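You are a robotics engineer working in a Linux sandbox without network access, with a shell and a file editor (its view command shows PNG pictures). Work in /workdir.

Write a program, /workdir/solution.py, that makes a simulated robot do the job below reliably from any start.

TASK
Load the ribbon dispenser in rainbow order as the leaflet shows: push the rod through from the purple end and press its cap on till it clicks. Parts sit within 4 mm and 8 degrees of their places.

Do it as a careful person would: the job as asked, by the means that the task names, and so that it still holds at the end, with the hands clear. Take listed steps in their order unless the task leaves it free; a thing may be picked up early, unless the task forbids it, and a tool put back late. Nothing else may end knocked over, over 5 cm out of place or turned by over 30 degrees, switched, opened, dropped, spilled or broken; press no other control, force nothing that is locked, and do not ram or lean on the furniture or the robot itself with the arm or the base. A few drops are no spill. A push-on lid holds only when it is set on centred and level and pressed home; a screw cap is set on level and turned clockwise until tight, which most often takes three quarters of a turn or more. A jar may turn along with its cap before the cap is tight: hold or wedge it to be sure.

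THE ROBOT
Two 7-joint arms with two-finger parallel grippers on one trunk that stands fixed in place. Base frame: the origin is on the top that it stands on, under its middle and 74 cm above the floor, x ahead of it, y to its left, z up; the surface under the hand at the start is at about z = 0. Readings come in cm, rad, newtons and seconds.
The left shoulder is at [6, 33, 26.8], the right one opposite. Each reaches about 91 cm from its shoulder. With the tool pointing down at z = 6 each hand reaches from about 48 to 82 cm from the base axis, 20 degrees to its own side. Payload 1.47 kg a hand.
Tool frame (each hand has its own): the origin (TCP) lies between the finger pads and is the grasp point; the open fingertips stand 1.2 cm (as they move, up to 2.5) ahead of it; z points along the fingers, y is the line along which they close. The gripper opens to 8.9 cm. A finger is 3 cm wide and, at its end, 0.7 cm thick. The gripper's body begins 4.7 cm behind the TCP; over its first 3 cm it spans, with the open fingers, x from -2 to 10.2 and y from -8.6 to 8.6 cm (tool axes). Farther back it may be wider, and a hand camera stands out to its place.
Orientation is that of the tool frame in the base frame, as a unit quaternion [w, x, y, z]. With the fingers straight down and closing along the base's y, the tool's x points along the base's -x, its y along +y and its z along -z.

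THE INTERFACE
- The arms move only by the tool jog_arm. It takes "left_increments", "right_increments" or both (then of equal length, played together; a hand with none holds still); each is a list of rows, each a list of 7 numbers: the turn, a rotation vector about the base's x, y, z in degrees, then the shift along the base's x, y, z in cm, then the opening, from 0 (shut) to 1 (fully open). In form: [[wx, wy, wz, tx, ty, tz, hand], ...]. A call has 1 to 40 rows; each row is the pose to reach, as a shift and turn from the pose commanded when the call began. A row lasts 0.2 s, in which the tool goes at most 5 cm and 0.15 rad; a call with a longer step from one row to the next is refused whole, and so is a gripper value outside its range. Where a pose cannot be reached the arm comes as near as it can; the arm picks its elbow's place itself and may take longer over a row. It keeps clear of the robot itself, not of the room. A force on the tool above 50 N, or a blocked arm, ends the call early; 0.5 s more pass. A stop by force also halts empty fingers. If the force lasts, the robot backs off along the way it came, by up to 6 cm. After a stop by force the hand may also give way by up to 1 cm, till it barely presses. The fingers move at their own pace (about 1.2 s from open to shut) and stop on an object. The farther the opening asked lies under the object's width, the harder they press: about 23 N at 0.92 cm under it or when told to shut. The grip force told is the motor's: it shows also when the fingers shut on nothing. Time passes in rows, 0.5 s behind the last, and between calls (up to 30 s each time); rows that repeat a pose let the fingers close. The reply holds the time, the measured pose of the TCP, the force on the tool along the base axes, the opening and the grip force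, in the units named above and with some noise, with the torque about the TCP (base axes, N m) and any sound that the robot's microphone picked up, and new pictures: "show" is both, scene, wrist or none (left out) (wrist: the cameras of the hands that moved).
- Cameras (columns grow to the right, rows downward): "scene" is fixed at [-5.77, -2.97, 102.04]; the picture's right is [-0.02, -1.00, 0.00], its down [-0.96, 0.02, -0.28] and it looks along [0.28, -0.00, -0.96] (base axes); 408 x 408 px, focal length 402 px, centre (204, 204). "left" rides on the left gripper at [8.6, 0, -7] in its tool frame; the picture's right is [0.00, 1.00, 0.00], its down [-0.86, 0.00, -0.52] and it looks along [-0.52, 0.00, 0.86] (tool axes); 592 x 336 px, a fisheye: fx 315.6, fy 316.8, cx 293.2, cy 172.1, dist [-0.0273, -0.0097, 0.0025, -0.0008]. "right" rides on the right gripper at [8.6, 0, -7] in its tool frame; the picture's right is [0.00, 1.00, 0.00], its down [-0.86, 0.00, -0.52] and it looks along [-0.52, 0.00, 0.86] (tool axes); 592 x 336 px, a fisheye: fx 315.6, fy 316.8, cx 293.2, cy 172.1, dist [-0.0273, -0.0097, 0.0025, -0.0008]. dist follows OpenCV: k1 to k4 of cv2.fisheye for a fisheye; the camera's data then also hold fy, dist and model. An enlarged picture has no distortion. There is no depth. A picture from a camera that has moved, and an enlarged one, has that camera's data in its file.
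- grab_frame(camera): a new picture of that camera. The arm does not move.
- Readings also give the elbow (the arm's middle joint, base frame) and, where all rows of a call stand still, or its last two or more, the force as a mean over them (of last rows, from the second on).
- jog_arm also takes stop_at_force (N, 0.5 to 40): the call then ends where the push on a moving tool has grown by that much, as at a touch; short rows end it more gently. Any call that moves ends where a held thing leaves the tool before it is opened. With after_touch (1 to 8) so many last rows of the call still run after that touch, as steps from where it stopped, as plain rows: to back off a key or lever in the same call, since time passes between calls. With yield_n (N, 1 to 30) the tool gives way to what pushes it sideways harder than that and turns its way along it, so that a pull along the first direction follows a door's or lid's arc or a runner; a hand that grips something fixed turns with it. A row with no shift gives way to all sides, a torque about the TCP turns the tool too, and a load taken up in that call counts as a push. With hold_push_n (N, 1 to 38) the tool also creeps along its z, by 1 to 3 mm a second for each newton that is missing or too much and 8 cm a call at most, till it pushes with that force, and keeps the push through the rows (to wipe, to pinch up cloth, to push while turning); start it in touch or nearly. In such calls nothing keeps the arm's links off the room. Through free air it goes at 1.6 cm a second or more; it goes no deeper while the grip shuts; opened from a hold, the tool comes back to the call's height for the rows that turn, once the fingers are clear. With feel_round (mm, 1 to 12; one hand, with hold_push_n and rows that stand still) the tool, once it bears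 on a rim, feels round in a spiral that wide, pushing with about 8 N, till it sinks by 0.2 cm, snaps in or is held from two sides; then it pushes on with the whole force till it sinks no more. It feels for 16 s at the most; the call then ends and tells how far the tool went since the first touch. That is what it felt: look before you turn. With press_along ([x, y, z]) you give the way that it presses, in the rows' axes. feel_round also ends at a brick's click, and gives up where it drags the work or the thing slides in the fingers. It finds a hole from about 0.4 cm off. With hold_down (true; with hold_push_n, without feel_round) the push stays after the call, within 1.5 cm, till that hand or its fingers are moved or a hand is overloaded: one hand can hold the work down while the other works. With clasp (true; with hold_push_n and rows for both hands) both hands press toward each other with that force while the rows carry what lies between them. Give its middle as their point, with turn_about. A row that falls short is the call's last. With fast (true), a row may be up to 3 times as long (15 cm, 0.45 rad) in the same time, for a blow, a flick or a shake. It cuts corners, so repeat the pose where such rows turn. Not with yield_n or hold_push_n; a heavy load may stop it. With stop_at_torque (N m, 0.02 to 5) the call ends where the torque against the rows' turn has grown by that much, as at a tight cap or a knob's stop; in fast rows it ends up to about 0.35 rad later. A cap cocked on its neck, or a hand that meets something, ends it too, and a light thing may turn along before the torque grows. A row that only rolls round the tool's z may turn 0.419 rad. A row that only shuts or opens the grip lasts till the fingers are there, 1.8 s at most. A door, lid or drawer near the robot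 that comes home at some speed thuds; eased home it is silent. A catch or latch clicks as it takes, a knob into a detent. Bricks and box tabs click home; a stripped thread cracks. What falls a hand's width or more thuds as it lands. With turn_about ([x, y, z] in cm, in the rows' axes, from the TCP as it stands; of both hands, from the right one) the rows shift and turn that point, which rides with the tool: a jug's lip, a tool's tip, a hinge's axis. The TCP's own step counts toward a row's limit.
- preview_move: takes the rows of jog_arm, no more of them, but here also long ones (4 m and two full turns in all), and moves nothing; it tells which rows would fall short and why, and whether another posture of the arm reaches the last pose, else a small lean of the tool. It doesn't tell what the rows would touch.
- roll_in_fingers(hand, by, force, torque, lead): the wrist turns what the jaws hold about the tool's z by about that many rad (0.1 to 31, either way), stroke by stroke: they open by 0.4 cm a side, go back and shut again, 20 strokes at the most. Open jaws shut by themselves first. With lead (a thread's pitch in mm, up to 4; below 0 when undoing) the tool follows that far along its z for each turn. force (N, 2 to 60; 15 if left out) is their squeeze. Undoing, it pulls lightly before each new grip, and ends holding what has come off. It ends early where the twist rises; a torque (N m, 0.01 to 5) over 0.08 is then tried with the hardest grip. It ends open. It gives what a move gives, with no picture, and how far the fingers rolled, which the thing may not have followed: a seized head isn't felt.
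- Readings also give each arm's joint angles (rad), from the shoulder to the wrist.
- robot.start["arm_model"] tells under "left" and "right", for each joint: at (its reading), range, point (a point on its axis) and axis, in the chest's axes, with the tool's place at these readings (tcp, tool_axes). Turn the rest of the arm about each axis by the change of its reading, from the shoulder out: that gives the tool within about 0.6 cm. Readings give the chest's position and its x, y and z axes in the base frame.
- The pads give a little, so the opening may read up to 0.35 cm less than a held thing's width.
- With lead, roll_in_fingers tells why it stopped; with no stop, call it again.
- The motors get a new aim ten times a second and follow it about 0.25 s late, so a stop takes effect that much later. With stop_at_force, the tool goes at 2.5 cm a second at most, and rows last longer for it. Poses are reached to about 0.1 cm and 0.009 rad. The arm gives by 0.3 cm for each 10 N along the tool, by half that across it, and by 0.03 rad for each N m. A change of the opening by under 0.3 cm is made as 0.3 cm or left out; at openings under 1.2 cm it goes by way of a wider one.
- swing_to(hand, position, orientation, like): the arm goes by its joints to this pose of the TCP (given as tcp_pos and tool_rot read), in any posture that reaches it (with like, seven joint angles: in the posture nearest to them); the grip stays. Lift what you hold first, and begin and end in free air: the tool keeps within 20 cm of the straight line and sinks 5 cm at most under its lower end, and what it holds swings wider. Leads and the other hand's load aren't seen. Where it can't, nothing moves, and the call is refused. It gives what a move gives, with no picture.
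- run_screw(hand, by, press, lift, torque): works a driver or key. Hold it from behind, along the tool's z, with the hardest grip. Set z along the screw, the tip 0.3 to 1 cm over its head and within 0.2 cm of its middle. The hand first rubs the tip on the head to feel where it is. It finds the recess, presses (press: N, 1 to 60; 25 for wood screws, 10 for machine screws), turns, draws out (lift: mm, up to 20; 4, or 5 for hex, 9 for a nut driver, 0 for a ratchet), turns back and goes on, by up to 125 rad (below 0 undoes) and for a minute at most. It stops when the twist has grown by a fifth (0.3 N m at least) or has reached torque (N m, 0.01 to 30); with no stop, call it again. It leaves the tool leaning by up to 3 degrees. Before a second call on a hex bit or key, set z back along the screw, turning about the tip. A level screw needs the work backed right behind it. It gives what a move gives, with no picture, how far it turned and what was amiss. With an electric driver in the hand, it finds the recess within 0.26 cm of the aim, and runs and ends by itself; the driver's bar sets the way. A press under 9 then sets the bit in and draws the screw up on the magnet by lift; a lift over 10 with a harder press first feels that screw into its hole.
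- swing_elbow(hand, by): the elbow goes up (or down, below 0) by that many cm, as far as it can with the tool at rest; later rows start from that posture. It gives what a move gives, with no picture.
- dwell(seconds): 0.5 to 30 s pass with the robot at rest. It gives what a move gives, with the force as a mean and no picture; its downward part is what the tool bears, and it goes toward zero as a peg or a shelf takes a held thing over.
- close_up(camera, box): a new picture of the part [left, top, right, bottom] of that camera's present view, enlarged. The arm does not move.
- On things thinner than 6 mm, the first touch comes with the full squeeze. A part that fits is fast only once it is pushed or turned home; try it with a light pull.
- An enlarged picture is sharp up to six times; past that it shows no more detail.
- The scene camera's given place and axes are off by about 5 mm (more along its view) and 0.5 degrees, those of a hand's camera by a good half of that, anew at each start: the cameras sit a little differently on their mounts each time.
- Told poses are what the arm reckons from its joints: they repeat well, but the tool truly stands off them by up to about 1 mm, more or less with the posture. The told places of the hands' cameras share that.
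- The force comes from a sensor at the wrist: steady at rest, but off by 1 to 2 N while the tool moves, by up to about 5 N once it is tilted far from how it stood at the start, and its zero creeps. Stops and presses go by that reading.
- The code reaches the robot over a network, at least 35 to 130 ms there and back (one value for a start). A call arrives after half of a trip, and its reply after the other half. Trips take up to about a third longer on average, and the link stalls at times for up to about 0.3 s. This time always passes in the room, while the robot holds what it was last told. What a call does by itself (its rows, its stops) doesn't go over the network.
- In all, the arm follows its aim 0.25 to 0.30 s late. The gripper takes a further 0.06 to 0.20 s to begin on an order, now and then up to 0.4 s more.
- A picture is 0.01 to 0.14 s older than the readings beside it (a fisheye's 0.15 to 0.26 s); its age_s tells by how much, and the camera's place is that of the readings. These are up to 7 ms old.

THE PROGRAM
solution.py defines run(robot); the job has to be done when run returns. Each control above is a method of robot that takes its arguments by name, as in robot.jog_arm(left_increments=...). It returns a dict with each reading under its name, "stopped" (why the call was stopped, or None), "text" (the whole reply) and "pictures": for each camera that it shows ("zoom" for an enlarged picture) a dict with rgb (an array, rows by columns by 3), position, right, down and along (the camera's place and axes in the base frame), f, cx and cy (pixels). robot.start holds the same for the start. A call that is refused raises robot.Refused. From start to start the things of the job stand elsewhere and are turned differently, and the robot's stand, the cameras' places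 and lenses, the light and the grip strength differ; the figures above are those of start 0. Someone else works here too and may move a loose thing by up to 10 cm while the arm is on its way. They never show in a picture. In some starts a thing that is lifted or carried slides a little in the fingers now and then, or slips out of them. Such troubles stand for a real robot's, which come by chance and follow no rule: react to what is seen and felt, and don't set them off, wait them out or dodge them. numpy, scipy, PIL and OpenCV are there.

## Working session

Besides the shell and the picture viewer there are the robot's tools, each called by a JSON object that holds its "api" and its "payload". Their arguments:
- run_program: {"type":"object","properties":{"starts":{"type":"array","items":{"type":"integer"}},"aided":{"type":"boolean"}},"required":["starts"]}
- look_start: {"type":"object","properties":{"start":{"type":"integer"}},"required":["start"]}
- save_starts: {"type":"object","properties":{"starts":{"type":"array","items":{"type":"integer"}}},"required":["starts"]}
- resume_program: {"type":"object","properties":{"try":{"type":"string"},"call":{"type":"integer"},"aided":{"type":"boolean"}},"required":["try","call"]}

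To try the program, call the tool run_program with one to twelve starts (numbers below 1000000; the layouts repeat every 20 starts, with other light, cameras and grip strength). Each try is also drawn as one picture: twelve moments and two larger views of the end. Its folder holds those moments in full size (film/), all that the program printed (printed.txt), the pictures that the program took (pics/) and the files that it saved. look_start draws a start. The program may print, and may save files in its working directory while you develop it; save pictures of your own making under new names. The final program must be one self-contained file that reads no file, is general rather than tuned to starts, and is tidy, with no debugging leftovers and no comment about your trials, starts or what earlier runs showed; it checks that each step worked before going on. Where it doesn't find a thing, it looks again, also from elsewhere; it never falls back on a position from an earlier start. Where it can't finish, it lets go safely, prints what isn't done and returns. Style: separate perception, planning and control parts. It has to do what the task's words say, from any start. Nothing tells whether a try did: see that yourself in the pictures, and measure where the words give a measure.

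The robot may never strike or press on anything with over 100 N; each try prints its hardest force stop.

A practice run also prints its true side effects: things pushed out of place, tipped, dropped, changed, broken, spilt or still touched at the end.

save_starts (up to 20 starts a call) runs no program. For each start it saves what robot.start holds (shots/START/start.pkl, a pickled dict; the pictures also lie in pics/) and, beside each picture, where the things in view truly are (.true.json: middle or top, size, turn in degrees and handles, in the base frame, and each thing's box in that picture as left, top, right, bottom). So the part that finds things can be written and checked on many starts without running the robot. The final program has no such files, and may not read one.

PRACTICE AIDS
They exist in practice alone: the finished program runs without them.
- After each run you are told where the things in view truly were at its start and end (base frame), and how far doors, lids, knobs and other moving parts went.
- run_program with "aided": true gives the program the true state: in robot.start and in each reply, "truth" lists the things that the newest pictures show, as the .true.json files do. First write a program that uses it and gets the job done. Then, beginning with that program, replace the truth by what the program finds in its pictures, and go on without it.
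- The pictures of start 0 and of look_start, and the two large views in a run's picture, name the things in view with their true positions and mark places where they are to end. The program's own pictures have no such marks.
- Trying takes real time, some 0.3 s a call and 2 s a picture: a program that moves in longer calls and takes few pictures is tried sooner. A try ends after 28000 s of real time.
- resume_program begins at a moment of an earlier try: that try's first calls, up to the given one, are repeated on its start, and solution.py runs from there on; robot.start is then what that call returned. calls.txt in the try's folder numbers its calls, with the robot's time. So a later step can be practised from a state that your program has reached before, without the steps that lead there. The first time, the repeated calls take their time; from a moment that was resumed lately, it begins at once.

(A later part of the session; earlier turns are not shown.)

```bash
cd /workdir; cat > lib0.py <<'EOF'
import numpy as np, cv2, time
from scipy.spatial.transform import Rotation as Rot

def q2R(q): return Rot.from_quat([q[1],q[2],q[3],q[0]]).as_matrix()
def R2q(R):
    q=Rot.from_matrix(R).as_quat(); return [float(q[3]),float(q[0]),float(q[1]),float(q[2])]
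DOWN=np.diag([-1.,1,-1])
def Rz(d): return Rot.from_euler('z',d,degrees=True).as_matrix()
def Ry(d): return Rot.from_euler('y',d,degrees=True).as_matrix()
def Rx(d): return Rot.from_euler('x',d,degrees=True).as_matrix()
class Arm:
    def __init__(s,robot,name):
        s.r=robot; s.n=name
        s.p=np.array(robot.start[name+'_tcp_pos'],float); s.R=q2R(robot.start[name+'_tool_rot']); s.g=1.0
    def rows(s,p,R,g,step=4.5,astep=0.14):
        rv=Rot.from_matrix(R@s.R.T).as_rotvec(); d=np.array(p)-s.p
        n=max(1,int(np.ceil(max(np.linalg.norm(d)/step,np.linalg.norm(rv)/astep))))
        return [[*map(float,np.degrees(rv*k/n)),*map(float,d*k/n),float(g)] for k in range(1,n+1)]
    def go(s,p=None,R=None,g=None,step=4.5,**kw):
        p=s.p if p is None else np.array(p,float); R=s.R if R is None else R; g=s.g if g is None else g
        rows=s.rows(p,R,g,step)
        o=s.r.jog_arm(**{s.n+'_increments':rows},**kw)
        s.p=p; s.R=R; s.g=g
        e=np.array(o[s.n+'_tcp_pos'])-p
        print(s.n,'go',np.round(p,2),'err',np.round(e,2),'F',o[s.n+'_force'],'gap',o[s.n+'_finger_gap'],'stop',o['stopped'],'t',o['time'])
        return o
    def lookat(s,target,dist,R):
        c=np.array([8.6,0,-7]); a=np.array([-0.5164,0,0.8564])
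        return s.go(np.array(target)-R@(c+a*dist),R)
def proj(pic,P):
    d=np.array(P,float)-pic['position']; x,y,z=d@pic['right'],d@pic['down'],d@pic['along']
    if 'dist' in pic and pic.get('model')=='fisheye':
        r=np.hypot(x,y); th=np.arctan2(r,z); k=pic['dist']
        td=th*(1+k[0]*th**2+k[1]*th**4+k[2]*th**6+k[3]*th**8)
        return pic['cx']+pic['f']*td*x/max(r,1e-9),pic['cy']+pic['fy']*td*y/max(r,1e-9)
    return pic['cx']+pic['f']*x/z,pic['cy']+pic['f']*y/z
EOF
cat lib0.py > solution.py; cat >> solution.py <<'EOF'
def run(robot):
    L=Arm(robot,'left'); Rr=Arm(robot,'right')
    print(robot.start.get('truth'))
    o=Rr.go([30,-35,35],show='scene')
    o=L.go([25,35,35],show='scene')
    print(o['text'])
    sc=o['pictures']['scene']
    def zs(P,h):
        u,v=proj(sc,P); o=robot.close_up(camera='scene',box=[int(u-h),int(max(0,v-h)),int(u+h),int(max(0,v-h)+2*h)])
        print({k:(v if k!='rgb' else v.shape) for k,v in o['pictures']['zoom'].items()},o['text'])
    zs([33.3,7.2,2.9],55); zs([32.6,-13.2,2],62); zs([30.2,24.2,1.2],20)
    o=L.lookat([57,3.4,13],32,Ry(-25)@DOWN)
    o=robot.grab_frame(camera='left')
    o=robot.close_up(camera='left',box=[100,20,300,170])
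    print({k:(v if k!='rgb' else v.shape) for k,v in o['pictures']['zoom'].items()},o['text'])
    o=robot.close_up(camera='left',box=[290,20,490,170])
    o=robot.close_up(camera='left',box=[100,150,300,300])
    o=robot.close_up(camera='left',box=[290,150,490,300])
    o=robot.close_up(camera='left',box=[80,20,510,300])
    o=L.lookat([33.3,7.2,2.9],24,DOWN)
    o=robot.grab_frame(camera='left')
    o=robot.close_up(camera='left',box=[170,90,410,250])
    o=L.lookat([33.3,7.2,2.9],24,Rz(-70)@DOWN)
    o=robot.close_up(camera='left',box=[190,70,390,270])
    o=L.lookat([30.2,24.2,1.2],20,Rz(-70)@DOWN)
    o=robot.close_up(camera='left',box=[243,122,343,222])
    o=L.go([25,35,35],DOWN)
    o=Rr.lookat([32.6,-13.2,2],24,DOWN)
    o=robot.close_up(camera='right',box=[150,90,440,250])
    o=robot.close_up(camera='right',box=[150,130,250,210])
    o=robot.close_up(camera='right',box=[340,130,440,210])
    o=Rr.lookat([44.8,-5.7,4.2],24,Rz(60)@DOWN)
    o=robot.close_up(camera='right',box=[170,70,410,270])
EOF
```

```text
(no output)
```

{"api": "run_program", "payload": {"starts": [8], "aided": true}}

```text
start 8: the program ran to its end; ended at 22 s after 26 calls; force stops 0; side effects: none; picture: runs/002_start8/film.png
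truly, at the start (base frame, cm): dispenser cradle middle [33.3, 7.2, 2.9], turned -90.0 degrees; red ribbon spool middle [45.0, -5.9, 4.2], turned 2.0 degrees; orange ribbon spool middle [44.4, 9.7, 4.2], turned 2.0 degrees; yellow ribbon spool middle [45.2, -11.1, 4.2], turned 2.0 degrees; green ribbon spool middle [44.6, 4.5, 4.2], turned 2.0 degrees; blue ribbon spool middle [44.8, -0.7, 4.2], turned 2.0 degrees; wooden rod middle [32.6, -13.2, 2.0], turned 86.0 degrees; purple end cap middle [30.2, 24.2, 1.2], turned 101.0 degrees; rod rest middle [32.5, -13.6, 1.1], turned -94.0 degrees; spool rest middle [44.8, -0.7, 1.8], turned -88.0 degrees; leaflet middle [60.8, 3.4, 13.3], turned -89.0 degrees; letter a block middle [43.5, -38.8, 1.4], turned -87.0 degrees; thumb nut middle [29.0, -38.5, 0.6], turned 0.0 degrees; letter o block middle [43.9, -44.0, 1.4], turned -94.0 degrees
truly, at the end (base frame, cm): dispenser cradle middle [33.3, 7.2, 2.9], turned -90.0 degrees; red ribbon spool middle [45.0, -5.9, 4.2], turned 2.0 degrees; orange ribbon spool middle [44.4, 9.7, 4.2], turned 2.0 degrees; yellow ribbon spool middle [45.2, -11.1, 4.2], turned 2.0 degrees; green ribbon spool middle [44.6, 4.5, 4.2], turned 2.0 degrees; blue ribbon spool middle [44.8, -0.7, 4.2], turned 2.0 degrees; wooden rod middle [32.6, -13.2, 2.0], turned 86.0 degrees; purple end cap middle [30.2, 24.2, 1.2], turned 101.0 degrees; spool rest middle [44.8, -0.7, 1.8], turned -88.0 degrees; rod rest middle [32.5, -13.6, 1.1], turned -94.0 degrees; leaflet middle [60.8, 3.4, 13.3], turned -89.0 degrees; letter a block middle [43.5, -38.8, 1.4], turned -87.0 degrees; thumb nut middle [29.0, -38.5, 0.6], turned 0.0 degrees; letter o block middle [43.9, -44.0, 1.4], turned -94.0 degrees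; letter k block middle [43.5, -49.2, 1.4], turned -90.0 degrees
's z of: [1.92, -6.283]
the left forearm leant on something, up to 134 N
chest position: [0.02, -0.0, 26.79]
chest axes: [[1.0, 0.0, 0.0], [0.0, 1.0, 0.0], [0.0, 0.0, 1.0]]
hardest press of base, trunk or arm so far: 133 N
stops so far: 1
stopped in row 4 (left hand): the arm was blocked (forearm on something outside); the commanded pose is now the measured one
{'position': array([ 2.32, -1.94, 89.45]), 'right': array([ 0.103 , -0.9947,  0.    ]), 'down': array([-0.9352, -0.0968, -0.3406]), 'along': array([ 0.3388,  0.0351, -0.9402]), 'f': 1987.0, 'cx': 333.8, 'cy': 215.1, 'age_s': 0.077, 'rgb': (408, 408, 3)} 3.71 times; it has an f, cx and cy of its own
{'position': array([ 2.32, -1.94, 89.45]), 'right': array([ 0.103 , -0.9947,  0.    ]), 'down': array([-0.9352, -0.0968, -0.3406]), 'along': array([ 0.3388,  0.0351, -0.9402]), 'f': 1762.6, 'cx': -69.1, 'cy': 157.9, 'age_s': 0.067, 'rgb': (408, 408, 3)} 3.29 times; it has an f, cx and cy of its own
{'position': array([ 2.32, -1.94, 89.45]), 'right': array([ 0.103 , -0.9947,  0.    ]), 'down': array([-0.9352, -0.0968, -0.3406]), 'along': array([ 0.3388,  0.0351, -0.9402]), 'f': 5464.1, 'cx': 1560.6, 'cy': 122.4, 'age_s': 0.08, 'rgb': (408, 408, 3)} 10.20 times; it has an f, cx and cy of its own
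left go [41.19  3.4  28.14] err [  5.99 -10.55  -0.16] F [-0.2, -1.3, 0.3] gap 8.89 stop None t 6.5
{'position': array([36.41, -7.21, 30.61]), 'right': array([-0.0011,  1.    ,  0.0048]), 'down': array([ 0.5576, -0.0034,  0.8301]), 'along': array([ 0.8301,  0.0036, -0.5576]), 'f': 717.8, 'cx': 574.8, 'cy': 523.7, 'age_s': 0.229, 'rgb': (592, 592, 3)} 2.27 times; it has an f, cx and cy of its own
left go [29.51  7.2  16.45] err [  5.93 -10.51  -0.15] F [0.1, -0.4, -0.2] gap 8.89 stop None t 8.7
left go [32.   10.76 16.45] err [  5.98 -10.51  -0.16] F [0.2, -0.2, -0.3] gap 8.89 stop None t 13.1
left go [29.61 25.82 11.33] err [  6.54 -13.12   0.93] F [0.1, -0.4, -0.1] gap 8.89 stop stopped in row 4 (left hand): the arm was blocked (forearm on something outside); the commanded pose is now the measured one t 15.8
left go [25. 35. 35.] err [ 10.94 -22.05 -21.7 ] F [0.0, -0.3, -0.1] gap 8.89 stop stopped in row 2 (left hand): the arm was blocked (forearm on something outside); the commanded pose is now the measured one t 17.0
right go [ 28.81 -13.2   15.55] err [-0.07  0.06 -0.09] F [-0.1, -1.0, 0.4] gap 8.89 stop None t 19.0
right go [42.9  -8.99 17.75] err [ 0.05  0.1  -0.03] F [0.5, 0.1, 0.3] gap 8.89 stop None t 21.5
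```

```bash
cd /workdir; ls runs/002_start8 runs/002_start8/*/; cat runs/002_start8/calls.txt; head -c 5500 runs/002_start8/printed.txt | tail -c 3200
```

```text
runs/002_start8:
calls.txt
film
film.png
pics
printed.txt
solution.py

runs/002_start8/film/:
00_0s.png
01_0s.png
02_2s.png
03_2s.png
04_4s.png
05_4s.png
06_13s.png
07_13s.png
08_19s.png
09_19s.png
10_22s.png
11_22s.png

runs/002_start8/pics/:
000_left.json
000_left.png
000_right.json
000_right.png
000_scene.json
000_scene.png
001_scene.json
001_scene.png
002_scene.json
002_scene.png
003_zoom.json
003_zoom.png
004_zoom.json
004_zoom.png
005_zoom.json
005_zoom.png
007_left.json
007_left.png
008_zoom.json
008_zoom.png
009_zoom.json
009_zoom.png
010_zoom.json
010_zoom.png
011_zoom.json
011_zoom.png
012_zoom.json
012_zoom.png
014_left.json
014_left.png
015_zoom.json
015_zoom.png
018_zoom.json
018_zoom.png
020_zoom.json
020_zoom.png
024_zoom.json
024_zoom.png
025_zoom.json
025_zoom.png
026_zoom.json
026_zoom.png
028_zoom.json
028_zoom.png
1 1.8 s jog_arm
2 3.9 s jog_arm
3 4.0 s close_up
4 4.0 s close_up
5 4.1 s close_up
6 6.5 s jog_arm
7 6.6 s grab_frame
8 6.8 s close_up
9 7.0 s close_up
10 7.0 s close_up
11 7.1 s close_up
12 7.2 s close_up
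13 8.7 s jog_arm
14 8.7 s grab_frame
15 8.8 s close_up
16 13.1 s jog_arm
17 13.2 s close_up
18 15.8 s jog_arm
19 16.0 s close_up
20 17.0 s jog_arm
21 19.0 s jog_arm
22 19.1 s close_up
23 19.2 s close_up
24 19.3 s close_up
25 21.5 s jog_arm
26 21.6 s close_up
ng outside); the commanded pose is now the measured one t 3.9
time: 3.9
left_tcp_pos: [30.98, 24.49, 34.84]
left_tool_rot: [0.001, 0.002, 1.0, 0.001]
left_force: [-0.1, -0.3, 0.0]
left_wrist_torque: [0.05, -0.02, 0.0]
left_finger_gap: 8.89
left_grip_force: 0.0
left_joint angles: [0.934, -0.805, -0.367, 2.299, -0.264, 1.611, -2.484]
left_elbow: [-2.99, 48.38, 50.7]
right_tcp_pos: [29.95, -35.03, 34.99]
right_tool_rot: [0.0, 0.0, 1.0, 0.0]
right_force: [0.1, 0.0, -0.2]
right_wrist_torque: [0.01, 0.02, 0.0]
right_finger_gap: 8.89
right_grip_force: 0.0
right_joint angles: [0.833, -0.991, -0.48, 2.318, -0.403, 1.745, -2.66]
right_elbow: [-6.97, -50.9, 46.7]
left joints allow a turn about the tool's z of: [1.92, -6.283]
the left forearm leant on something, up to 134 N
chest position: [0.02, -0.0, 26.79]
chest axes: [[1.0, 0.0, 0.0], [0.0, 1.0, 0.0], [0.0, 0.0, 1.0]]
hardest press of base, trunk or arm so far: 133 N
stops so far: 1
stopped in row 4 (left hand): the arm was blocked (forearm on something outside); the commanded pose is now the measured one
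{'position': array([ 2.32, -1.94, 89.45]), 'right': array([ 0.103 , -0.9947,  0.    ]), 'down': array([-0.9352, -0.0968, -0.3406]), 'along': array([ 0.3388,  0.0351, -0.9402]), 'f': 1987.0, 'cx': 333.8, 'cy': 215.1, 'age_s': 0.077, 'rgb': (408, 408, 3)} 3.71 times; it has an f, cx and cy of its own
{'position': array([ 2.32, -1.94, 89.45]), 'right': array([ 0.103 , -0.9947,  0.    ]), 'down': array([-0.9352, -0.0968, -0.3406]), 'along': array([ 0.3388,  0.0351, -0.9402]), 'f': 1762.6, 'cx': -69.1, 'cy': 157.9, 'age_s': 0.067, 'rgb': (408, 408, 3)} 3.29 times; it has an f, cx and cy of its own
{'position': array([ 2.32, -1.94, 89.45]), 'right': array([ 0.103 , -0.9947,  0.    ]), 'down': array([-0.9352, -0.0968, -0.3406]), 'along': array([ 0.3388,  0.0351, -0.9402]), 'f': 5464.1, 'cx': 1560.6, 'cy': 122.4, 'age_s': 0.08, 'rgb': (408, 408, 3)} 10.20 times; it has an f, cx and cy of its own
left go [41.19  3.4  28.14] err [  5.99 -10.55  -0.16] F [-0.2, -1.3, 0.3] gap 8.89 stop None t 6.5
{'position': array([36.41, -7.21, 30.61]), 'right': array([-0.0011,  1.    ,  0.0048]), 'down': array([ 0.5576, -0.0034,  0.8301]), 'along': array([ 0.8301,  0.0036, -0.5576]), 'f': 717.8, 'cx': 574.8, 'cy': 523.7, 'age_s': 0.229, 'rgb': (592, 592, 3)} 2.27 times; it has an f, cx and cy of its own
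left go [29.51  7.2  16.45] err [  5.93 -10.51  -0.15] F [0.1, -0.4, -0.2] gap 8.89 stop None t 8.7
left go [32.   10.76 16.45] err [  5.98 -10.51  -0.16] F [0.2, -0.2, -0.3] gap 8.89 stop None t 13.1
left go [29.61 25.82 11.33] err [  6.54 -13.12   0.93] F [0.1, -0.4, -0.1] gap 8.89 stop stopped in row 4 (left hand): the arm was blocked (forearm on something outside); the commanded pose is now the measured one t 15.8
left go [25. 35. 35.] err [ 10.94 -22.05 -21.7 ] F [0.0, -0.3, -0.1] gap 8.89 stop stopped in row 2 (left hand): the arm was blocked (forearm on something outside); the commanded pose is now the measured one t 17.0
right go [ 28.81 -13.2   15.55] err [-0.07  0.06 -0.09] F [-0.1, -1.0, 0.4] gap 8.89 stop None t 19.0
right go [42.9  -8.99 17.75] err [ 0.05  0.1  -0.03] F [0.5, 0.1, 0.3] gap 8.89 stop None t 21.5
```

View /workdir/runs/002_start8/film.png

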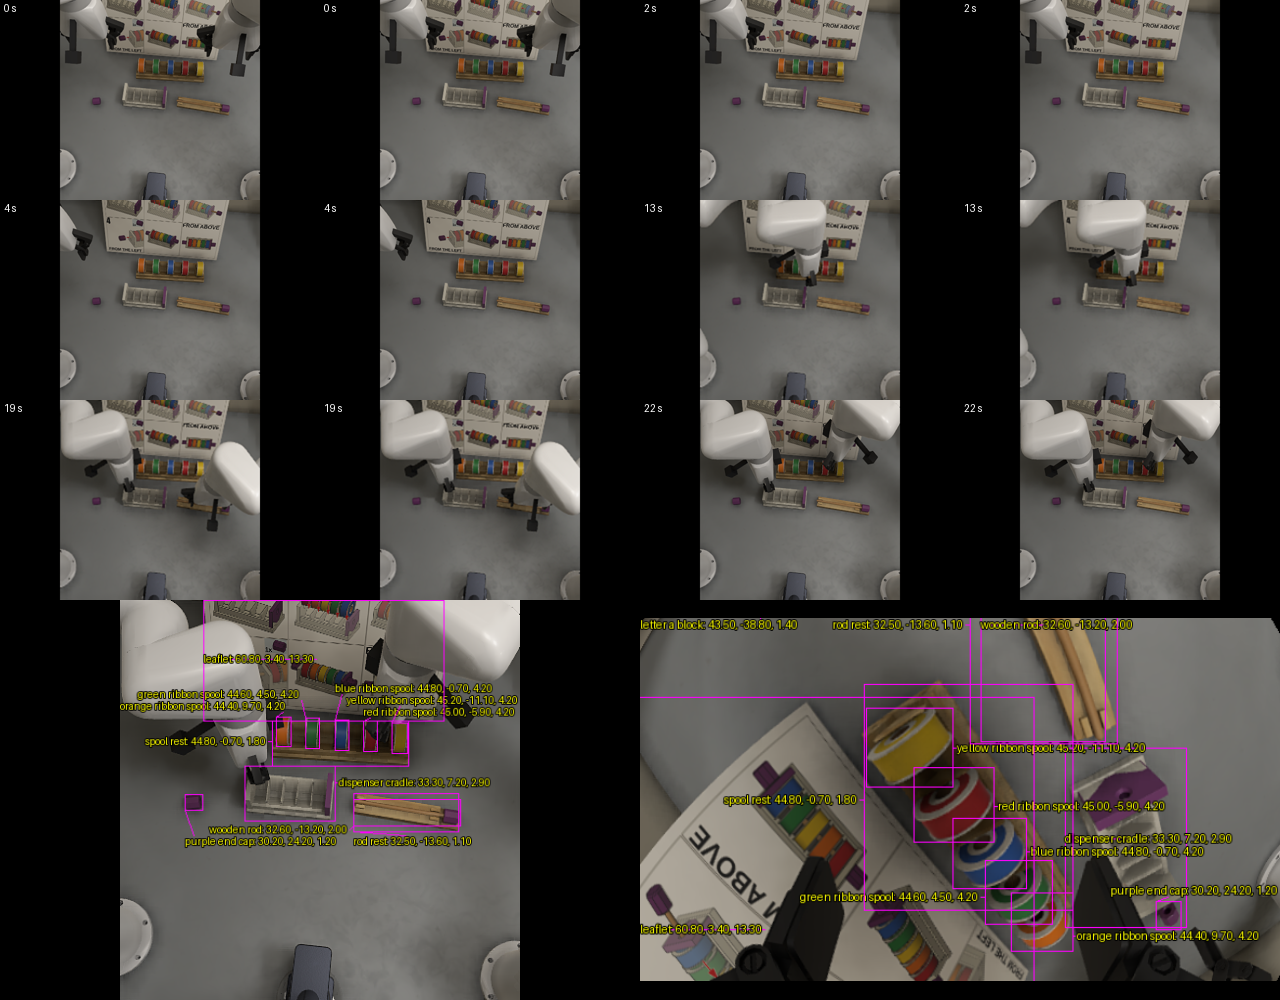

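```bash
cd /workdir; cat > mont.py <<'EOF'
import sys
from PIL import Image, ImageDraw
out=sys.argv[1]; cols=int(sys.argv[2]); size=int(sys.argv[3]); fs=sys.argv[4:]
ims=[Image.open(f).convert('RGB') for f in fs]
hs=[int(im.height*size/im.width) for im in ims]
H=max(hs); rows=(len(ims)+cols-1)//cols
W=Image.new('RGB',(cols*size,rows*H))
for i,(im,h) in enumerate(zip(ims,hs)):
    im=im.resize((size,h),Image.LANCZOS); ImageDraw.Draw(im).text((4,4),fs[i].split('/')[-1],fill=(255,255,0))
    W.paste(im,((i%cols)*size,(i//cols)*H))
W.save(out)
EOF
P=runs/002_start8/pics; python3 mont.py v/m.png 3 592 $P/003_zoom.png $P/004_zoom.png $P/005_zoom.png $P/012_zoom.png $P/009_zoom.png $P/011_zoom.png;  python3 mont.py v/m2.png 3 592 $P/015_zoom.png $P/018_zoom.png $P/024_zoom.png $P/025_zoom.png $P/026_zoom.png $P/028_zoom.png
```

```text
(no output)
```

View /workdir/v/m.png

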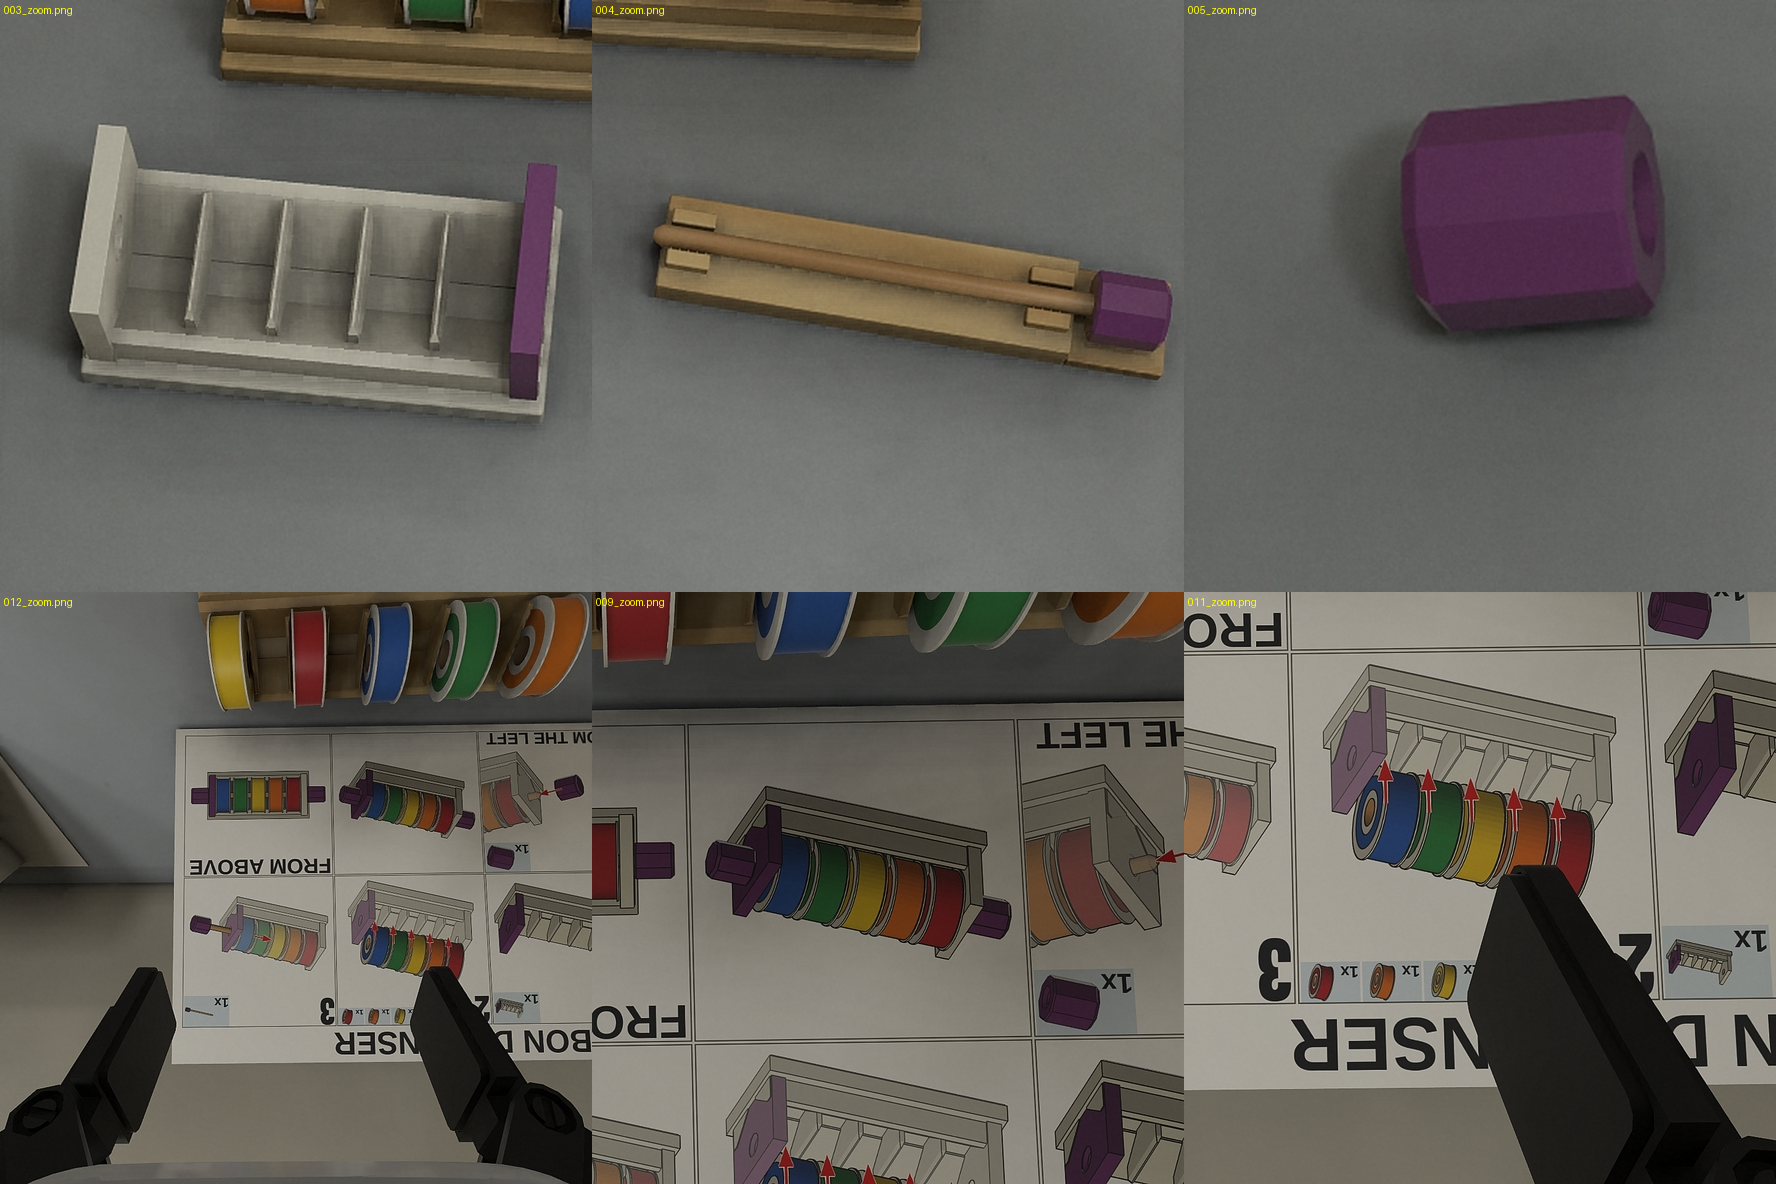

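View /workdir/v/m2.png

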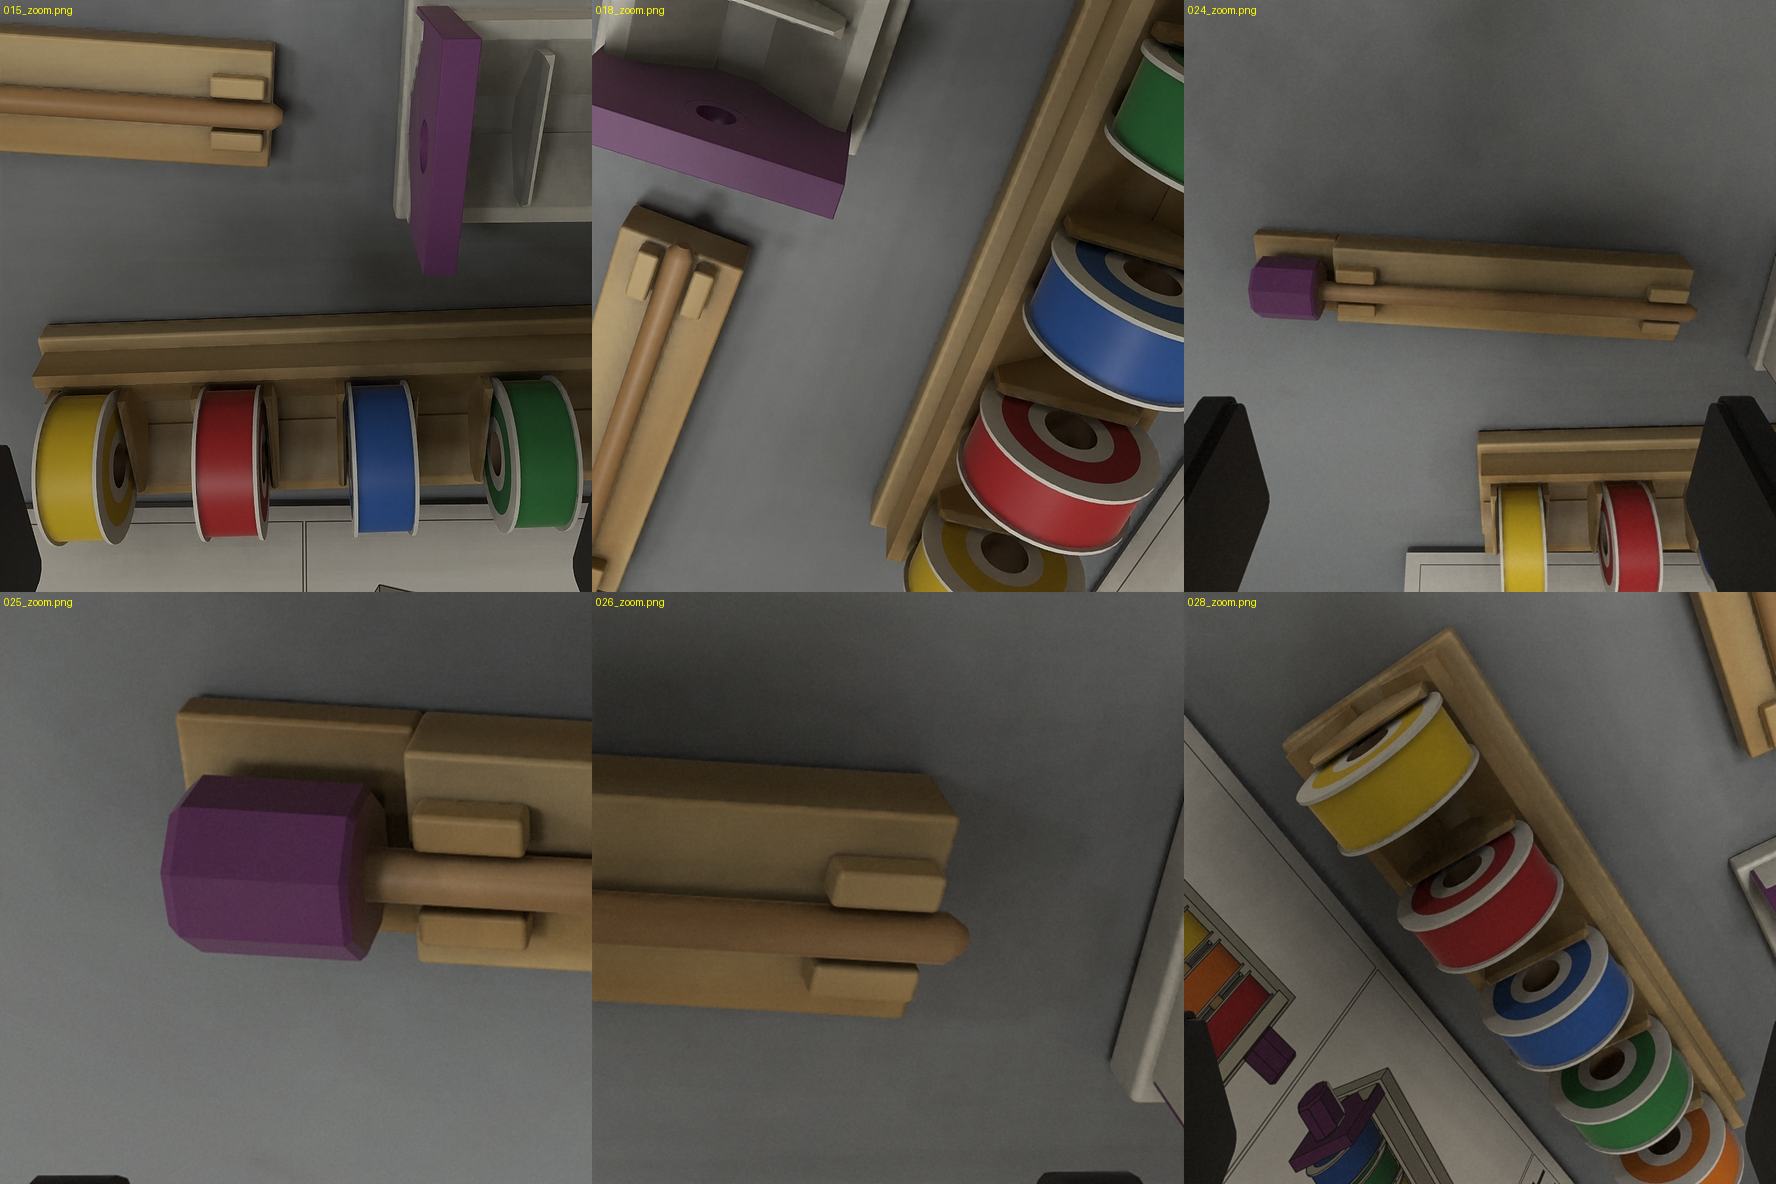

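```bash
cd /workdir; head -c 1500 runs/002_start8/printed.txt; echo; python3 -c "
import pickle,json,numpy as np
np.set_printoptions(precision=2,suppress=True,linewidth=200)
for i in range(20):
    s=pickle.load(open(f'shots/{i}/start.pkl','rb'))
    print(i,np.array(s['left_joint angles']),s['left_elbow'],np.array(s['right_joint angles']),s['right_elbow'])
for i in [0,8]:
    s=pickle.load(open(f'shots/{i}/start.pkl','rb'))
    for h in ['left','right']:
        m=s['arm_model'][h]
        from scipy.spatial.transform import Rotation as Rot
        P=np.array(m['point']);A=np.array(m['axis']);t=np.array(m['tcp']);T=np.array(m['tool_axes']).T
        for j in range(7):
            R=Rot.from_rotvec(-A[j]*m['at'][j]).as_matrix()
            P[j+1:]=(P[j+1:]-P[j])@R.T+P[j];A[j+1:]=A[j+1:]@R.T;t=R@(t-P[j])+P[j];T=R@T
        print(h,P.tolist().__repr__()[:0],np.c_[P,A],t,T)
"
```

```text
[{'name': 'dispenser cradle', 'centre': [33.3, 7.2, 2.9], 'size': [15.0, 7.2, 5.8], 'yaw': -90.0, 'tilt': 0, 'foot_top_z': [0.0, 5.8]}, {'name': 'red ribbon spool', 'centre': [45.0, -5.9, 4.2], 'size': [5.3, 5.3, 2.1], 'yaw': 2.0, 'tilt': 90, 'foot_top_z': [1.5, 6.9]}, {'name': 'orange ribbon spool', 'centre': [44.4, 9.7, 4.2], 'size': [5.3, 5.3, 2.1], 'yaw': 2.0, 'tilt': 90, 'foot_top_z': [1.5, 6.9]}, {'name': 'yellow ribbon spool', 'centre': [45.2, -11.1, 4.2], 'size': [5.3, 5.3, 2.1], 'yaw': 2.0, 'tilt': 90, 'foot_top_z': [1.5, 6.9]}, {'name': 'green ribbon spool', 'centre': [44.6, 4.5, 4.2], 'size': [5.3, 5.3, 2.1], 'yaw': 2.0, 'tilt': 90, 'foot_top_z': [1.5, 6.9]}, {'name': 'blue ribbon spool', 'centre': [44.8, -0.7, 4.2], 'size': [5.3, 5.3, 2.1], 'yaw': 2.0, 'tilt': 90, 'foot_top_z': [1.5, 6.9]}, {'name': 'wooden rod', 'centre': [32.6, -13.2, 2.0], 'size': [2.4, 2.4, 18.4], 'yaw': 86.0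, 'tilt': 90, 'foot_top_z': [0.8, 3.2]}, {'name': 'purple end cap', 'centre': [30.2, 24.2, 1.2], 'size': [2.4, 2.4, 2.6], 'yaw': 101.0, 'tilt': 90, 'foot_top_z': [0.0, 2.4]}, {'name': 'rod rest', 'centre': [32.5, -13.6, 1.1], 'size': [18.5, 3.6, 2.2], 'yaw': -94.0, 'tilt': 0, 'foot_top_z': [0.0, 2.2]}, {'name': 'spool rest', 'centre': [44.8, -0.7, 1.8], 'size': [25.0, 7.2, 3.6], 'yaw': -88.0, 'tilt': 0, 'foot_top_z': [0.0, 3.6]}, {'name': 'leaflet', 'centre': [60.8, 3.4, 13.3], 'size': [42.0, 19.3, 26.5], 'yaw': -89.0, 'tilt': 0, 'foot_top_z': [0.0, 26.5]}, {'name': 'letter a block', 'cent
0 [ 0.76  0.06  0.09  1.8  -0.    1.28 -2.29] [10.71, 27.9, 55.7] [-0.98 -0.66  0.58  2.2   0.34  1.52  2.62] [0.3, -19.31, 52.6]
1 [ 0.9  -0.61 -0.32  2.2  -0.18  1.54 -2.49] [-0.69, 44.1, 53.6] [ 0.92 -0.35 -0.27  2.15 -0.09  1.32 -2.46] [3.89, -38.0, 56.1]
2 [-0.67 -0.47  0.21  2.17  0.09  1.44  2.65] [-0.21, 26.8, 55.2] [ 0.73  0.31  0.07  1.58 -0.02  1.25 -2.33] [16.22, -23.41, 53.09]
3 [ 1.06 -0.35 -0.37  2.03 -0.13  1.45 -2.42] [4.91, 38.69, 56.0] [ 1.28 -0.8  -0.69  2.13 -0.47  1.67 -2.43] [3.87, -51.4, 50.11]
4 [ 0.6  -0.53 -0.3   2.31 -0.16  1.35 -2.77] [-1.8, 40.3, 54.58] [ 0.74 -0.14 -0.24  2.03 -0.04  1.25 -2.62] [7.5, -33.27, 56.5]
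5 [-1.   -0.3   0.74  2.19  0.22  1.19  2.77] [6.2, 26.8, 55.9] [ 0.8  -0.25 -0.13  2.02 -0.03  1.36 -2.46] [4.9, -35.0, 56.51]
6 [ 0.98 -0.63 -0.64  2.25 -0.37  1.44 -2.65] [0.9, 46.3, 52.9] [ 0.64 -0.14  0.08  1.94  0.01  1.34 -2.43] [6.57, -32.0, 56.52]
7 [ 0.66 -0.38 -0.28  2.15 -0.1   1.36 -2.72] [1.9, 38.0, 55.9] [ 1.38 -0.59 -0.84  2.22 -0.44  1.36 -2.42] [7.29, -46.81, 53.08]
8 [ 1.08 -0.6  -0.43  2.18 -0.24  1.52 -2.41] [2.0, 45.2, 53.69] [ 1.06 -0.47 -0.41  2.17 -0.18  1.42 -2.42] [3.4, -41.9, 55.1]
9 [ 0.64 -0.44 -0.29  2.23 -0.13  1.34 -2.74] [0.49, 38.92, 55.5] [ 0.85 -0.36 -0.22  2.14 -0.08  1.35 -2.48] [3.19, -37.91, 56.0]
10 [ 1.16 -0.44 -0.73  2.05 -0.29  1.43 -2.63] [5.59, 42.5, 55.01] [ 0.87 -0.33 -0.23  2.12 -0.07  1.34 -2.46] [3.99, -37.22, 56.2]
11 [ 1.07 -0.38 -0.4   2.15 -0.15  1.35 -2.41] [4.68, 39.62, 55.81] [ 1.38 -0.58 -0.85  2.24 -0.44  1.33 -2.41] [7.4, -46.61, 53.3]
12 [ 0.34 -0.39 -0.19  2.31 -0.08  1.22 -2.95] [0.19, 36.1, 55.8] [ 0.84 -0.28 -0.19  2.15 -0.05  1.27 -2.46] [4.59, -36.1, 56.41]
13 [ 0.84 -0.28 -0.18  1.98 -0.05  1.43 -2.46] [4.7, 35.81, 56.4] [ 1.06 -0.52 -0.42  2.21 -0.21  1.42 -2.42] [2.68, -43.13, 54.61]
14 [ 0.66 -0.34 -0.28  2.25 -0.1   1.22 -2.71] [2.99, 37.11, 56.1] [ 1.1  -0.43 -0.43  2.16 -0.18  1.38 -2.4 ] [4.29, -41.1, 55.4]
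15 [ 0.73 -0.18 -0.24  2.04 -0.04  1.28 -2.64] [6.72, 34.11, 56.5] [ 1.36 -0.62 -0.79  2.15 -0.43  1.47 -2.42] [6.7, -47.59, 52.7]
16 [ 0.79 -0.33 -0.16  2.17 -0.05  1.29 -2.49] [3.42, 36.8, 56.2] [ 1.34 -0.68 -0.8   2.24 -0.47  1.44 -2.41] [6.11, -48.98, 51.89]
17 [-0.94 -0.27  0.74  2.09  0.19  1.26  2.86] [6.41, 27.51, 56.09] [ 0.65 -0.15  0.06  2.05  0.01  1.24 -2.44] [6.52, -32.3, 56.6]
18 [ 0.44 -0.4  -0.11  2.14 -0.04  1.4  -2.8 ] [0.4, 36.3, 55.8] [ 1.07 -0.61 -0.43  2.19 -0.24  1.52 -2.41] [1.81, -45.31, 53.61]
19 [ 0.89 -0.46 -0.47  2.19 -0.21  1.37 -2.64] [2.29, 41.4, 55.08] [ 0.77 -0.26 -0.11  2.13 -0.03  1.27 -2.47] [4.71, -35.08, 56.48]
left  [[ 6.   33.    0.    0.    0.   -1.  ]
 [ 6.   33.    0.    0.    1.    0.  ]
 [ 6.   33.   29.3  -0.    0.   -1.  ]
 [11.25 33.   29.3   0.    1.    0.  ]
 [ 3.5  33.   63.55 -0.   -0.   -1.  ]
 [ 3.5  33.   63.55  0.    1.   -0.  ]
 [-4.1  33.   73.25  0.   -0.   -1.  ]] [-4.1  33.   88.23] [[-1. -0. -0.]
 [ 0. -1.  0.]
 [-0.  0.  1.]]
right  [[  6.   -33.     0.     0.     0.     1.  ]
 [  6.   -33.     0.     0.     1.     0.  ]
 [  6.   -32.99  29.3   -0.     0.     1.  ]
 [ 11.25 -33.    29.3    0.     1.     0.  ]
 [  3.5  -33.    63.55  -0.    -0.     1.  ]
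 [  3.5  -33.    63.55   0.     1.     0.  ]
 [ -4.11 -33.01  73.24  -0.    -0.     1.  ]] [ -4.1  -33.01  88.22] [[-1. -0. -0.]
 [ 0. -1. -0.]
 [-0.  0.  1.]]
left  [[ 6.   33.    0.    0.    0.   -1.  ]
 [ 6.   33.    0.    0.    1.    0.  ]
 [ 6.   33.   29.3  -0.    0.   -1.  ]
 [11.25 33.   29.3   0.    1.   -0.  ]
 [ 3.51 33.01 63.56 -0.   -0.   -1.  ]
 [ 3.51 33.01 63.56 -0.    1.   -0.  ]
 [-4.09 33.   73.26 -0.   -0.   -1.  ]] [-4.09 33.   88.24] [[-1.  0.  0.]
 [-0. -1.  0.]
 [ 0.  0.  1.]]
right  [[  6.   -33.     0.     0.     0.     1.  ]
 [  6.   -33.     0.     0.     1.     0.  ]
 [  6.   -33.    29.3    0.     0.     1.  ]
 [ 11.25 -33.    29.31   0.     1.     0.  ]
 [  3.51 -33.    63.56   0.    -0.     1.  ]
 [  3.51 -33.    63.56   0.     1.    -0.  ]
 [ -4.1  -33.    73.26   0.     0.     1.  ]] [ -4.1  -33.    88.24] [[-1. -0.  0.]
 [ 0. -1.  0.]
 [ 0.  0.  1.]]
```

```bash
cd /workdir; python3 -c "
import pickle,json,numpy as np
np.set_printoptions(precision=1,suppress=True,linewidth=200)
def bp(i,u,v,z=0):
    p=pickle.load(open(f'shots/{i}/start.pkl','rb'))['pictures']['scene']
    u=(u%612)/1.5;v=(v%612)/1.5
    d=p['along']+p['right']*(u-p['cx'])/p['f']+p['down']*(v-p['cy'])/p['f']
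    return p['position']+d*(z-p['position'][2])/d[2]
print(0,bp(0,43,68),bp(0,12,300),bp(0,300,480),bp(0,500,66))
print(2,bp(2,1472,84),bp(2,1230,208))
print(3,bp(3,355,762),bp(3,150,838))
print(4,bp(4,850,690),bp(4,650,808))
print(5,bp(5,352,143),bp(5,180,215))
print(11,bp(11,1035,40),bp(11,730,130))
print(12,bp(12,1700,172),bp(12,1400,198))
print(13,bp(13,270,790),bp(13,90,870))
print(14,bp(14,790,690),bp(14,620,805))
print(15,bp(15,235,212),bp(15,30,285))
print(16,bp(16,960,140),bp(16,740,230))
print('pole',[bp(0,x,y,z) for x,y,z in [(287,395,10),(287,450,0)]],[bp(10,342,455,z) for z in (5,10,15)],[bp(13,215,1065,z) for z in (5,10,15)],[bp(13,165,1180,z) for z in (0,)])
"
```

```text
0 [75.  48.2  0. ] [26.5 48.5  0. ] [-5. -2.  0.] [ 73.8 -43.2   0. ]
2 [74.6 67.8  0. ] [28.  72.1  0. ]
3 [76.3 51.8  0. ] [23.2 52.9  0. ]
4 [65.7 59.8  0. ] [23.6 59.3  0. ]
5 [75.5 59.8  0. ] [31.4 60.8  0. ]
11 [74.9 50.4  0. ] [14.5 56.7  0. ]
12 [75.4 49.6  0. ] [18.3 49.9  0. ]
13 [69.3 58.7  0. ] [26.6 57.4  0. ]
14 [65.6 49.4  0. ] [28.9 51.2  0. ]
15 [68.5 58.1  0. ] [23.4 60.4  0. ]
16 [73.6 48.4  0. ] [17.4 49.3  0. ]
pole [array([ 7.4, -0.3, 10. ]), array([-0.2,  0.1,  0. ])] [array([7.6, 0. , 5. ]), array([ 7. ,  0.3, 10. ]), array([ 6.3,  0.5, 15. ])] [array([10. ,  3.3,  5. ]), array([ 7.1, -0.7, 10. ]), array([ 4.3, -4.7, 15. ])] [array([-1.3, -1.8,  0. ])]
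```

```bash
cd /workdir; cat >> lib0.py <<'EOF'
class Kin:
    def __init__(s,start,h):
        m=start['arm_model'][h]; c=np.array(start['chest position'])
        s.at=np.array(m['at']); s.P=np.array(m['point'])+c; s.A=np.array(m['axis']); s.A/=np.linalg.norm(s.A,axis=1)[:,None]
        s.t=np.array(m['tcp'])+c; s.T=Rot.from_matrix(np.array(m['tool_axes']).T).as_matrix(); s.lim=np.array(m['range']); s.sg=1 if h=='right' else -1
    def fk(s,q):
        R=np.eye(3); o=np.zeros(3); P=[];A=[]
        for j in range(7):
            p=R@s.P[j]+o; a=R@s.A[j]; P.append(p);A.append(a)
            Rj=cv2.Rodrigues(a*(q[j]-s.at[j]))[0]; R=Rj@R; o=Rj@(o-p)+p
        return R@s.t+o,R@s.T,np.array(P),np.array(A)
    def ik(s,p,R,q3=0.):
        d=np.array(p)-s.P[0]; az=np.arctan2(d[1],d[0]); psi=np.arctan2(-R[1,0],-R[0,0])
        q7=(az-psi)%(2*np.pi)-np.pi
        q=np.array([s.sg*az,0.2,q3,2.0,0,1.0,s.sg*q7]); idx=[0,1,3,4,5,6]
        for it in range(60):
            t,T,P,A=s.fk(q); e=np.r_[(p-t)/30,cv2.Rodrigues(R@T.T)[0].ravel()]
            if np.linalg.norm(e)<1e-5: break
            J=np.r_[np.cross(A,t-P).T/30,A.T][:,idx]
            dq=np.linalg.solve(J.T@J+1e-4*np.eye(6),J.T@e); q[idx]+=dq*min(1,0.4/np.abs(dq).max())
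        return q,np.linalg.norm(e)
def sync(s,o):
    s.p=np.array(o[s.n+'_tcp_pos']); s.R=q2R(o[s.n+'_tool_rot'])
def rep(s,o,p,R):
    q,e=s.k.ik(np.array(p,float),R)
    er=np.degrees(Rot.from_matrix(q2R(o[s.n+'_tool_rot'])@R.T).as_rotvec())
    print('    q',np.round(o[s.n+'_joint angles'],2),'nat',np.round(q,2),'elbow',o[s.n+'_elbow'],'rot err',np.round(er,2))
def swing(s,p,R):
    q,e=s.k.ik(np.array(p,float),R)
    o=s.r.swing_to(hand=s.n,position=[float(v) for v in p],orientation=R2q(R),like=[float(v) for v in q])
    print(s.n,'swing',np.round(p,2),'err',np.round(np.array(o[s.n+'_tcp_pos'])-p,2),'t',o['time'],o['stopped'],'|',o['text'].split('\n')[-1]); rep(s,o,p,R)
    s.p=np.array(p,float); s.R=R
    return o
def campose(target,dist,R):
    c=np.array([8.6,0,-7]); a=np.array([-0.5164,0,0.8564])
    return np.array(target)-R@(c+a*dist)
def zoom(robot,cam,pic,P,rad):
    u,v=proj(pic,P); h=pic['f']*rad/np.linalg.norm(np.array(P)-pic['position'])
    H,W=pic['rgb'].shape[:2]
    return robot.close_up(camera=cam,box=[int(max(0,u-h)),int(max(0,v-h)),int(min(W,u+h)),int(min(H,v+h))])
EOF
cat lib0.py > solution.py; cat >> solution.py <<'EOF'
def run(robot):
    np.set_printoptions(suppress=True,linewidth=200)
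    L=Arm(robot,'left'); Rr=Arm(robot,'right'); L.k=Kin(robot.start,'left'); Rr.k=Kin(robot.start,'right')
    swing(L,[44,30,28],Rz(90)@DOWN)
    def view(A,T,dist,R,rad,sw=False):
        p=campose(T,dist,R)
        if sw: swing(A,p,R)
        else:
            o=A.go(p,R); rep(A,o,p,R)
        pic=robot.grab_frame(camera=A.n)['pictures'][A.n]
        zoom(robot,A.n,pic,T,rad)
    C=[33.3,7.2,2.9]
    swing(Rr,[34,-10,22],Rz(-45)@DOWN)
    for psi in (0,-45,-90,-135,-180,-225,-270):
        view(Rr,C,24,Rz(psi)@DOWN,9)
    Rr.go([30,-15,20]); 
    swing(Rr,[30,-15,20],Rz(0)@DOWN)
    view(Rr,C,28,Ry(-30)@DOWN,9)
    view(Rr,C,24,Rz(-90)@Ry(20)@DOWN,9)
    K=[32.6,-13.2,2]
    for psi in (-90,-45,0):
        view(Rr,K,26,Rz(psi)@DOWN,10.5)
    for psi in (0,-45,-90):
        view(Rr,[45,-5.9,4.2],22,Rz(psi)@DOWN,6)
    Rr.go([38,-30,22]); 
    P=[30.2,24.2,1.2]
    swing(L,[40,20,18],Rz(180)@DOWN)
    for psi in (180,135,90):
        view(L,P,20,Rz(psi)@DOWN,3.2)
EOF
```

```text
(no output)
```

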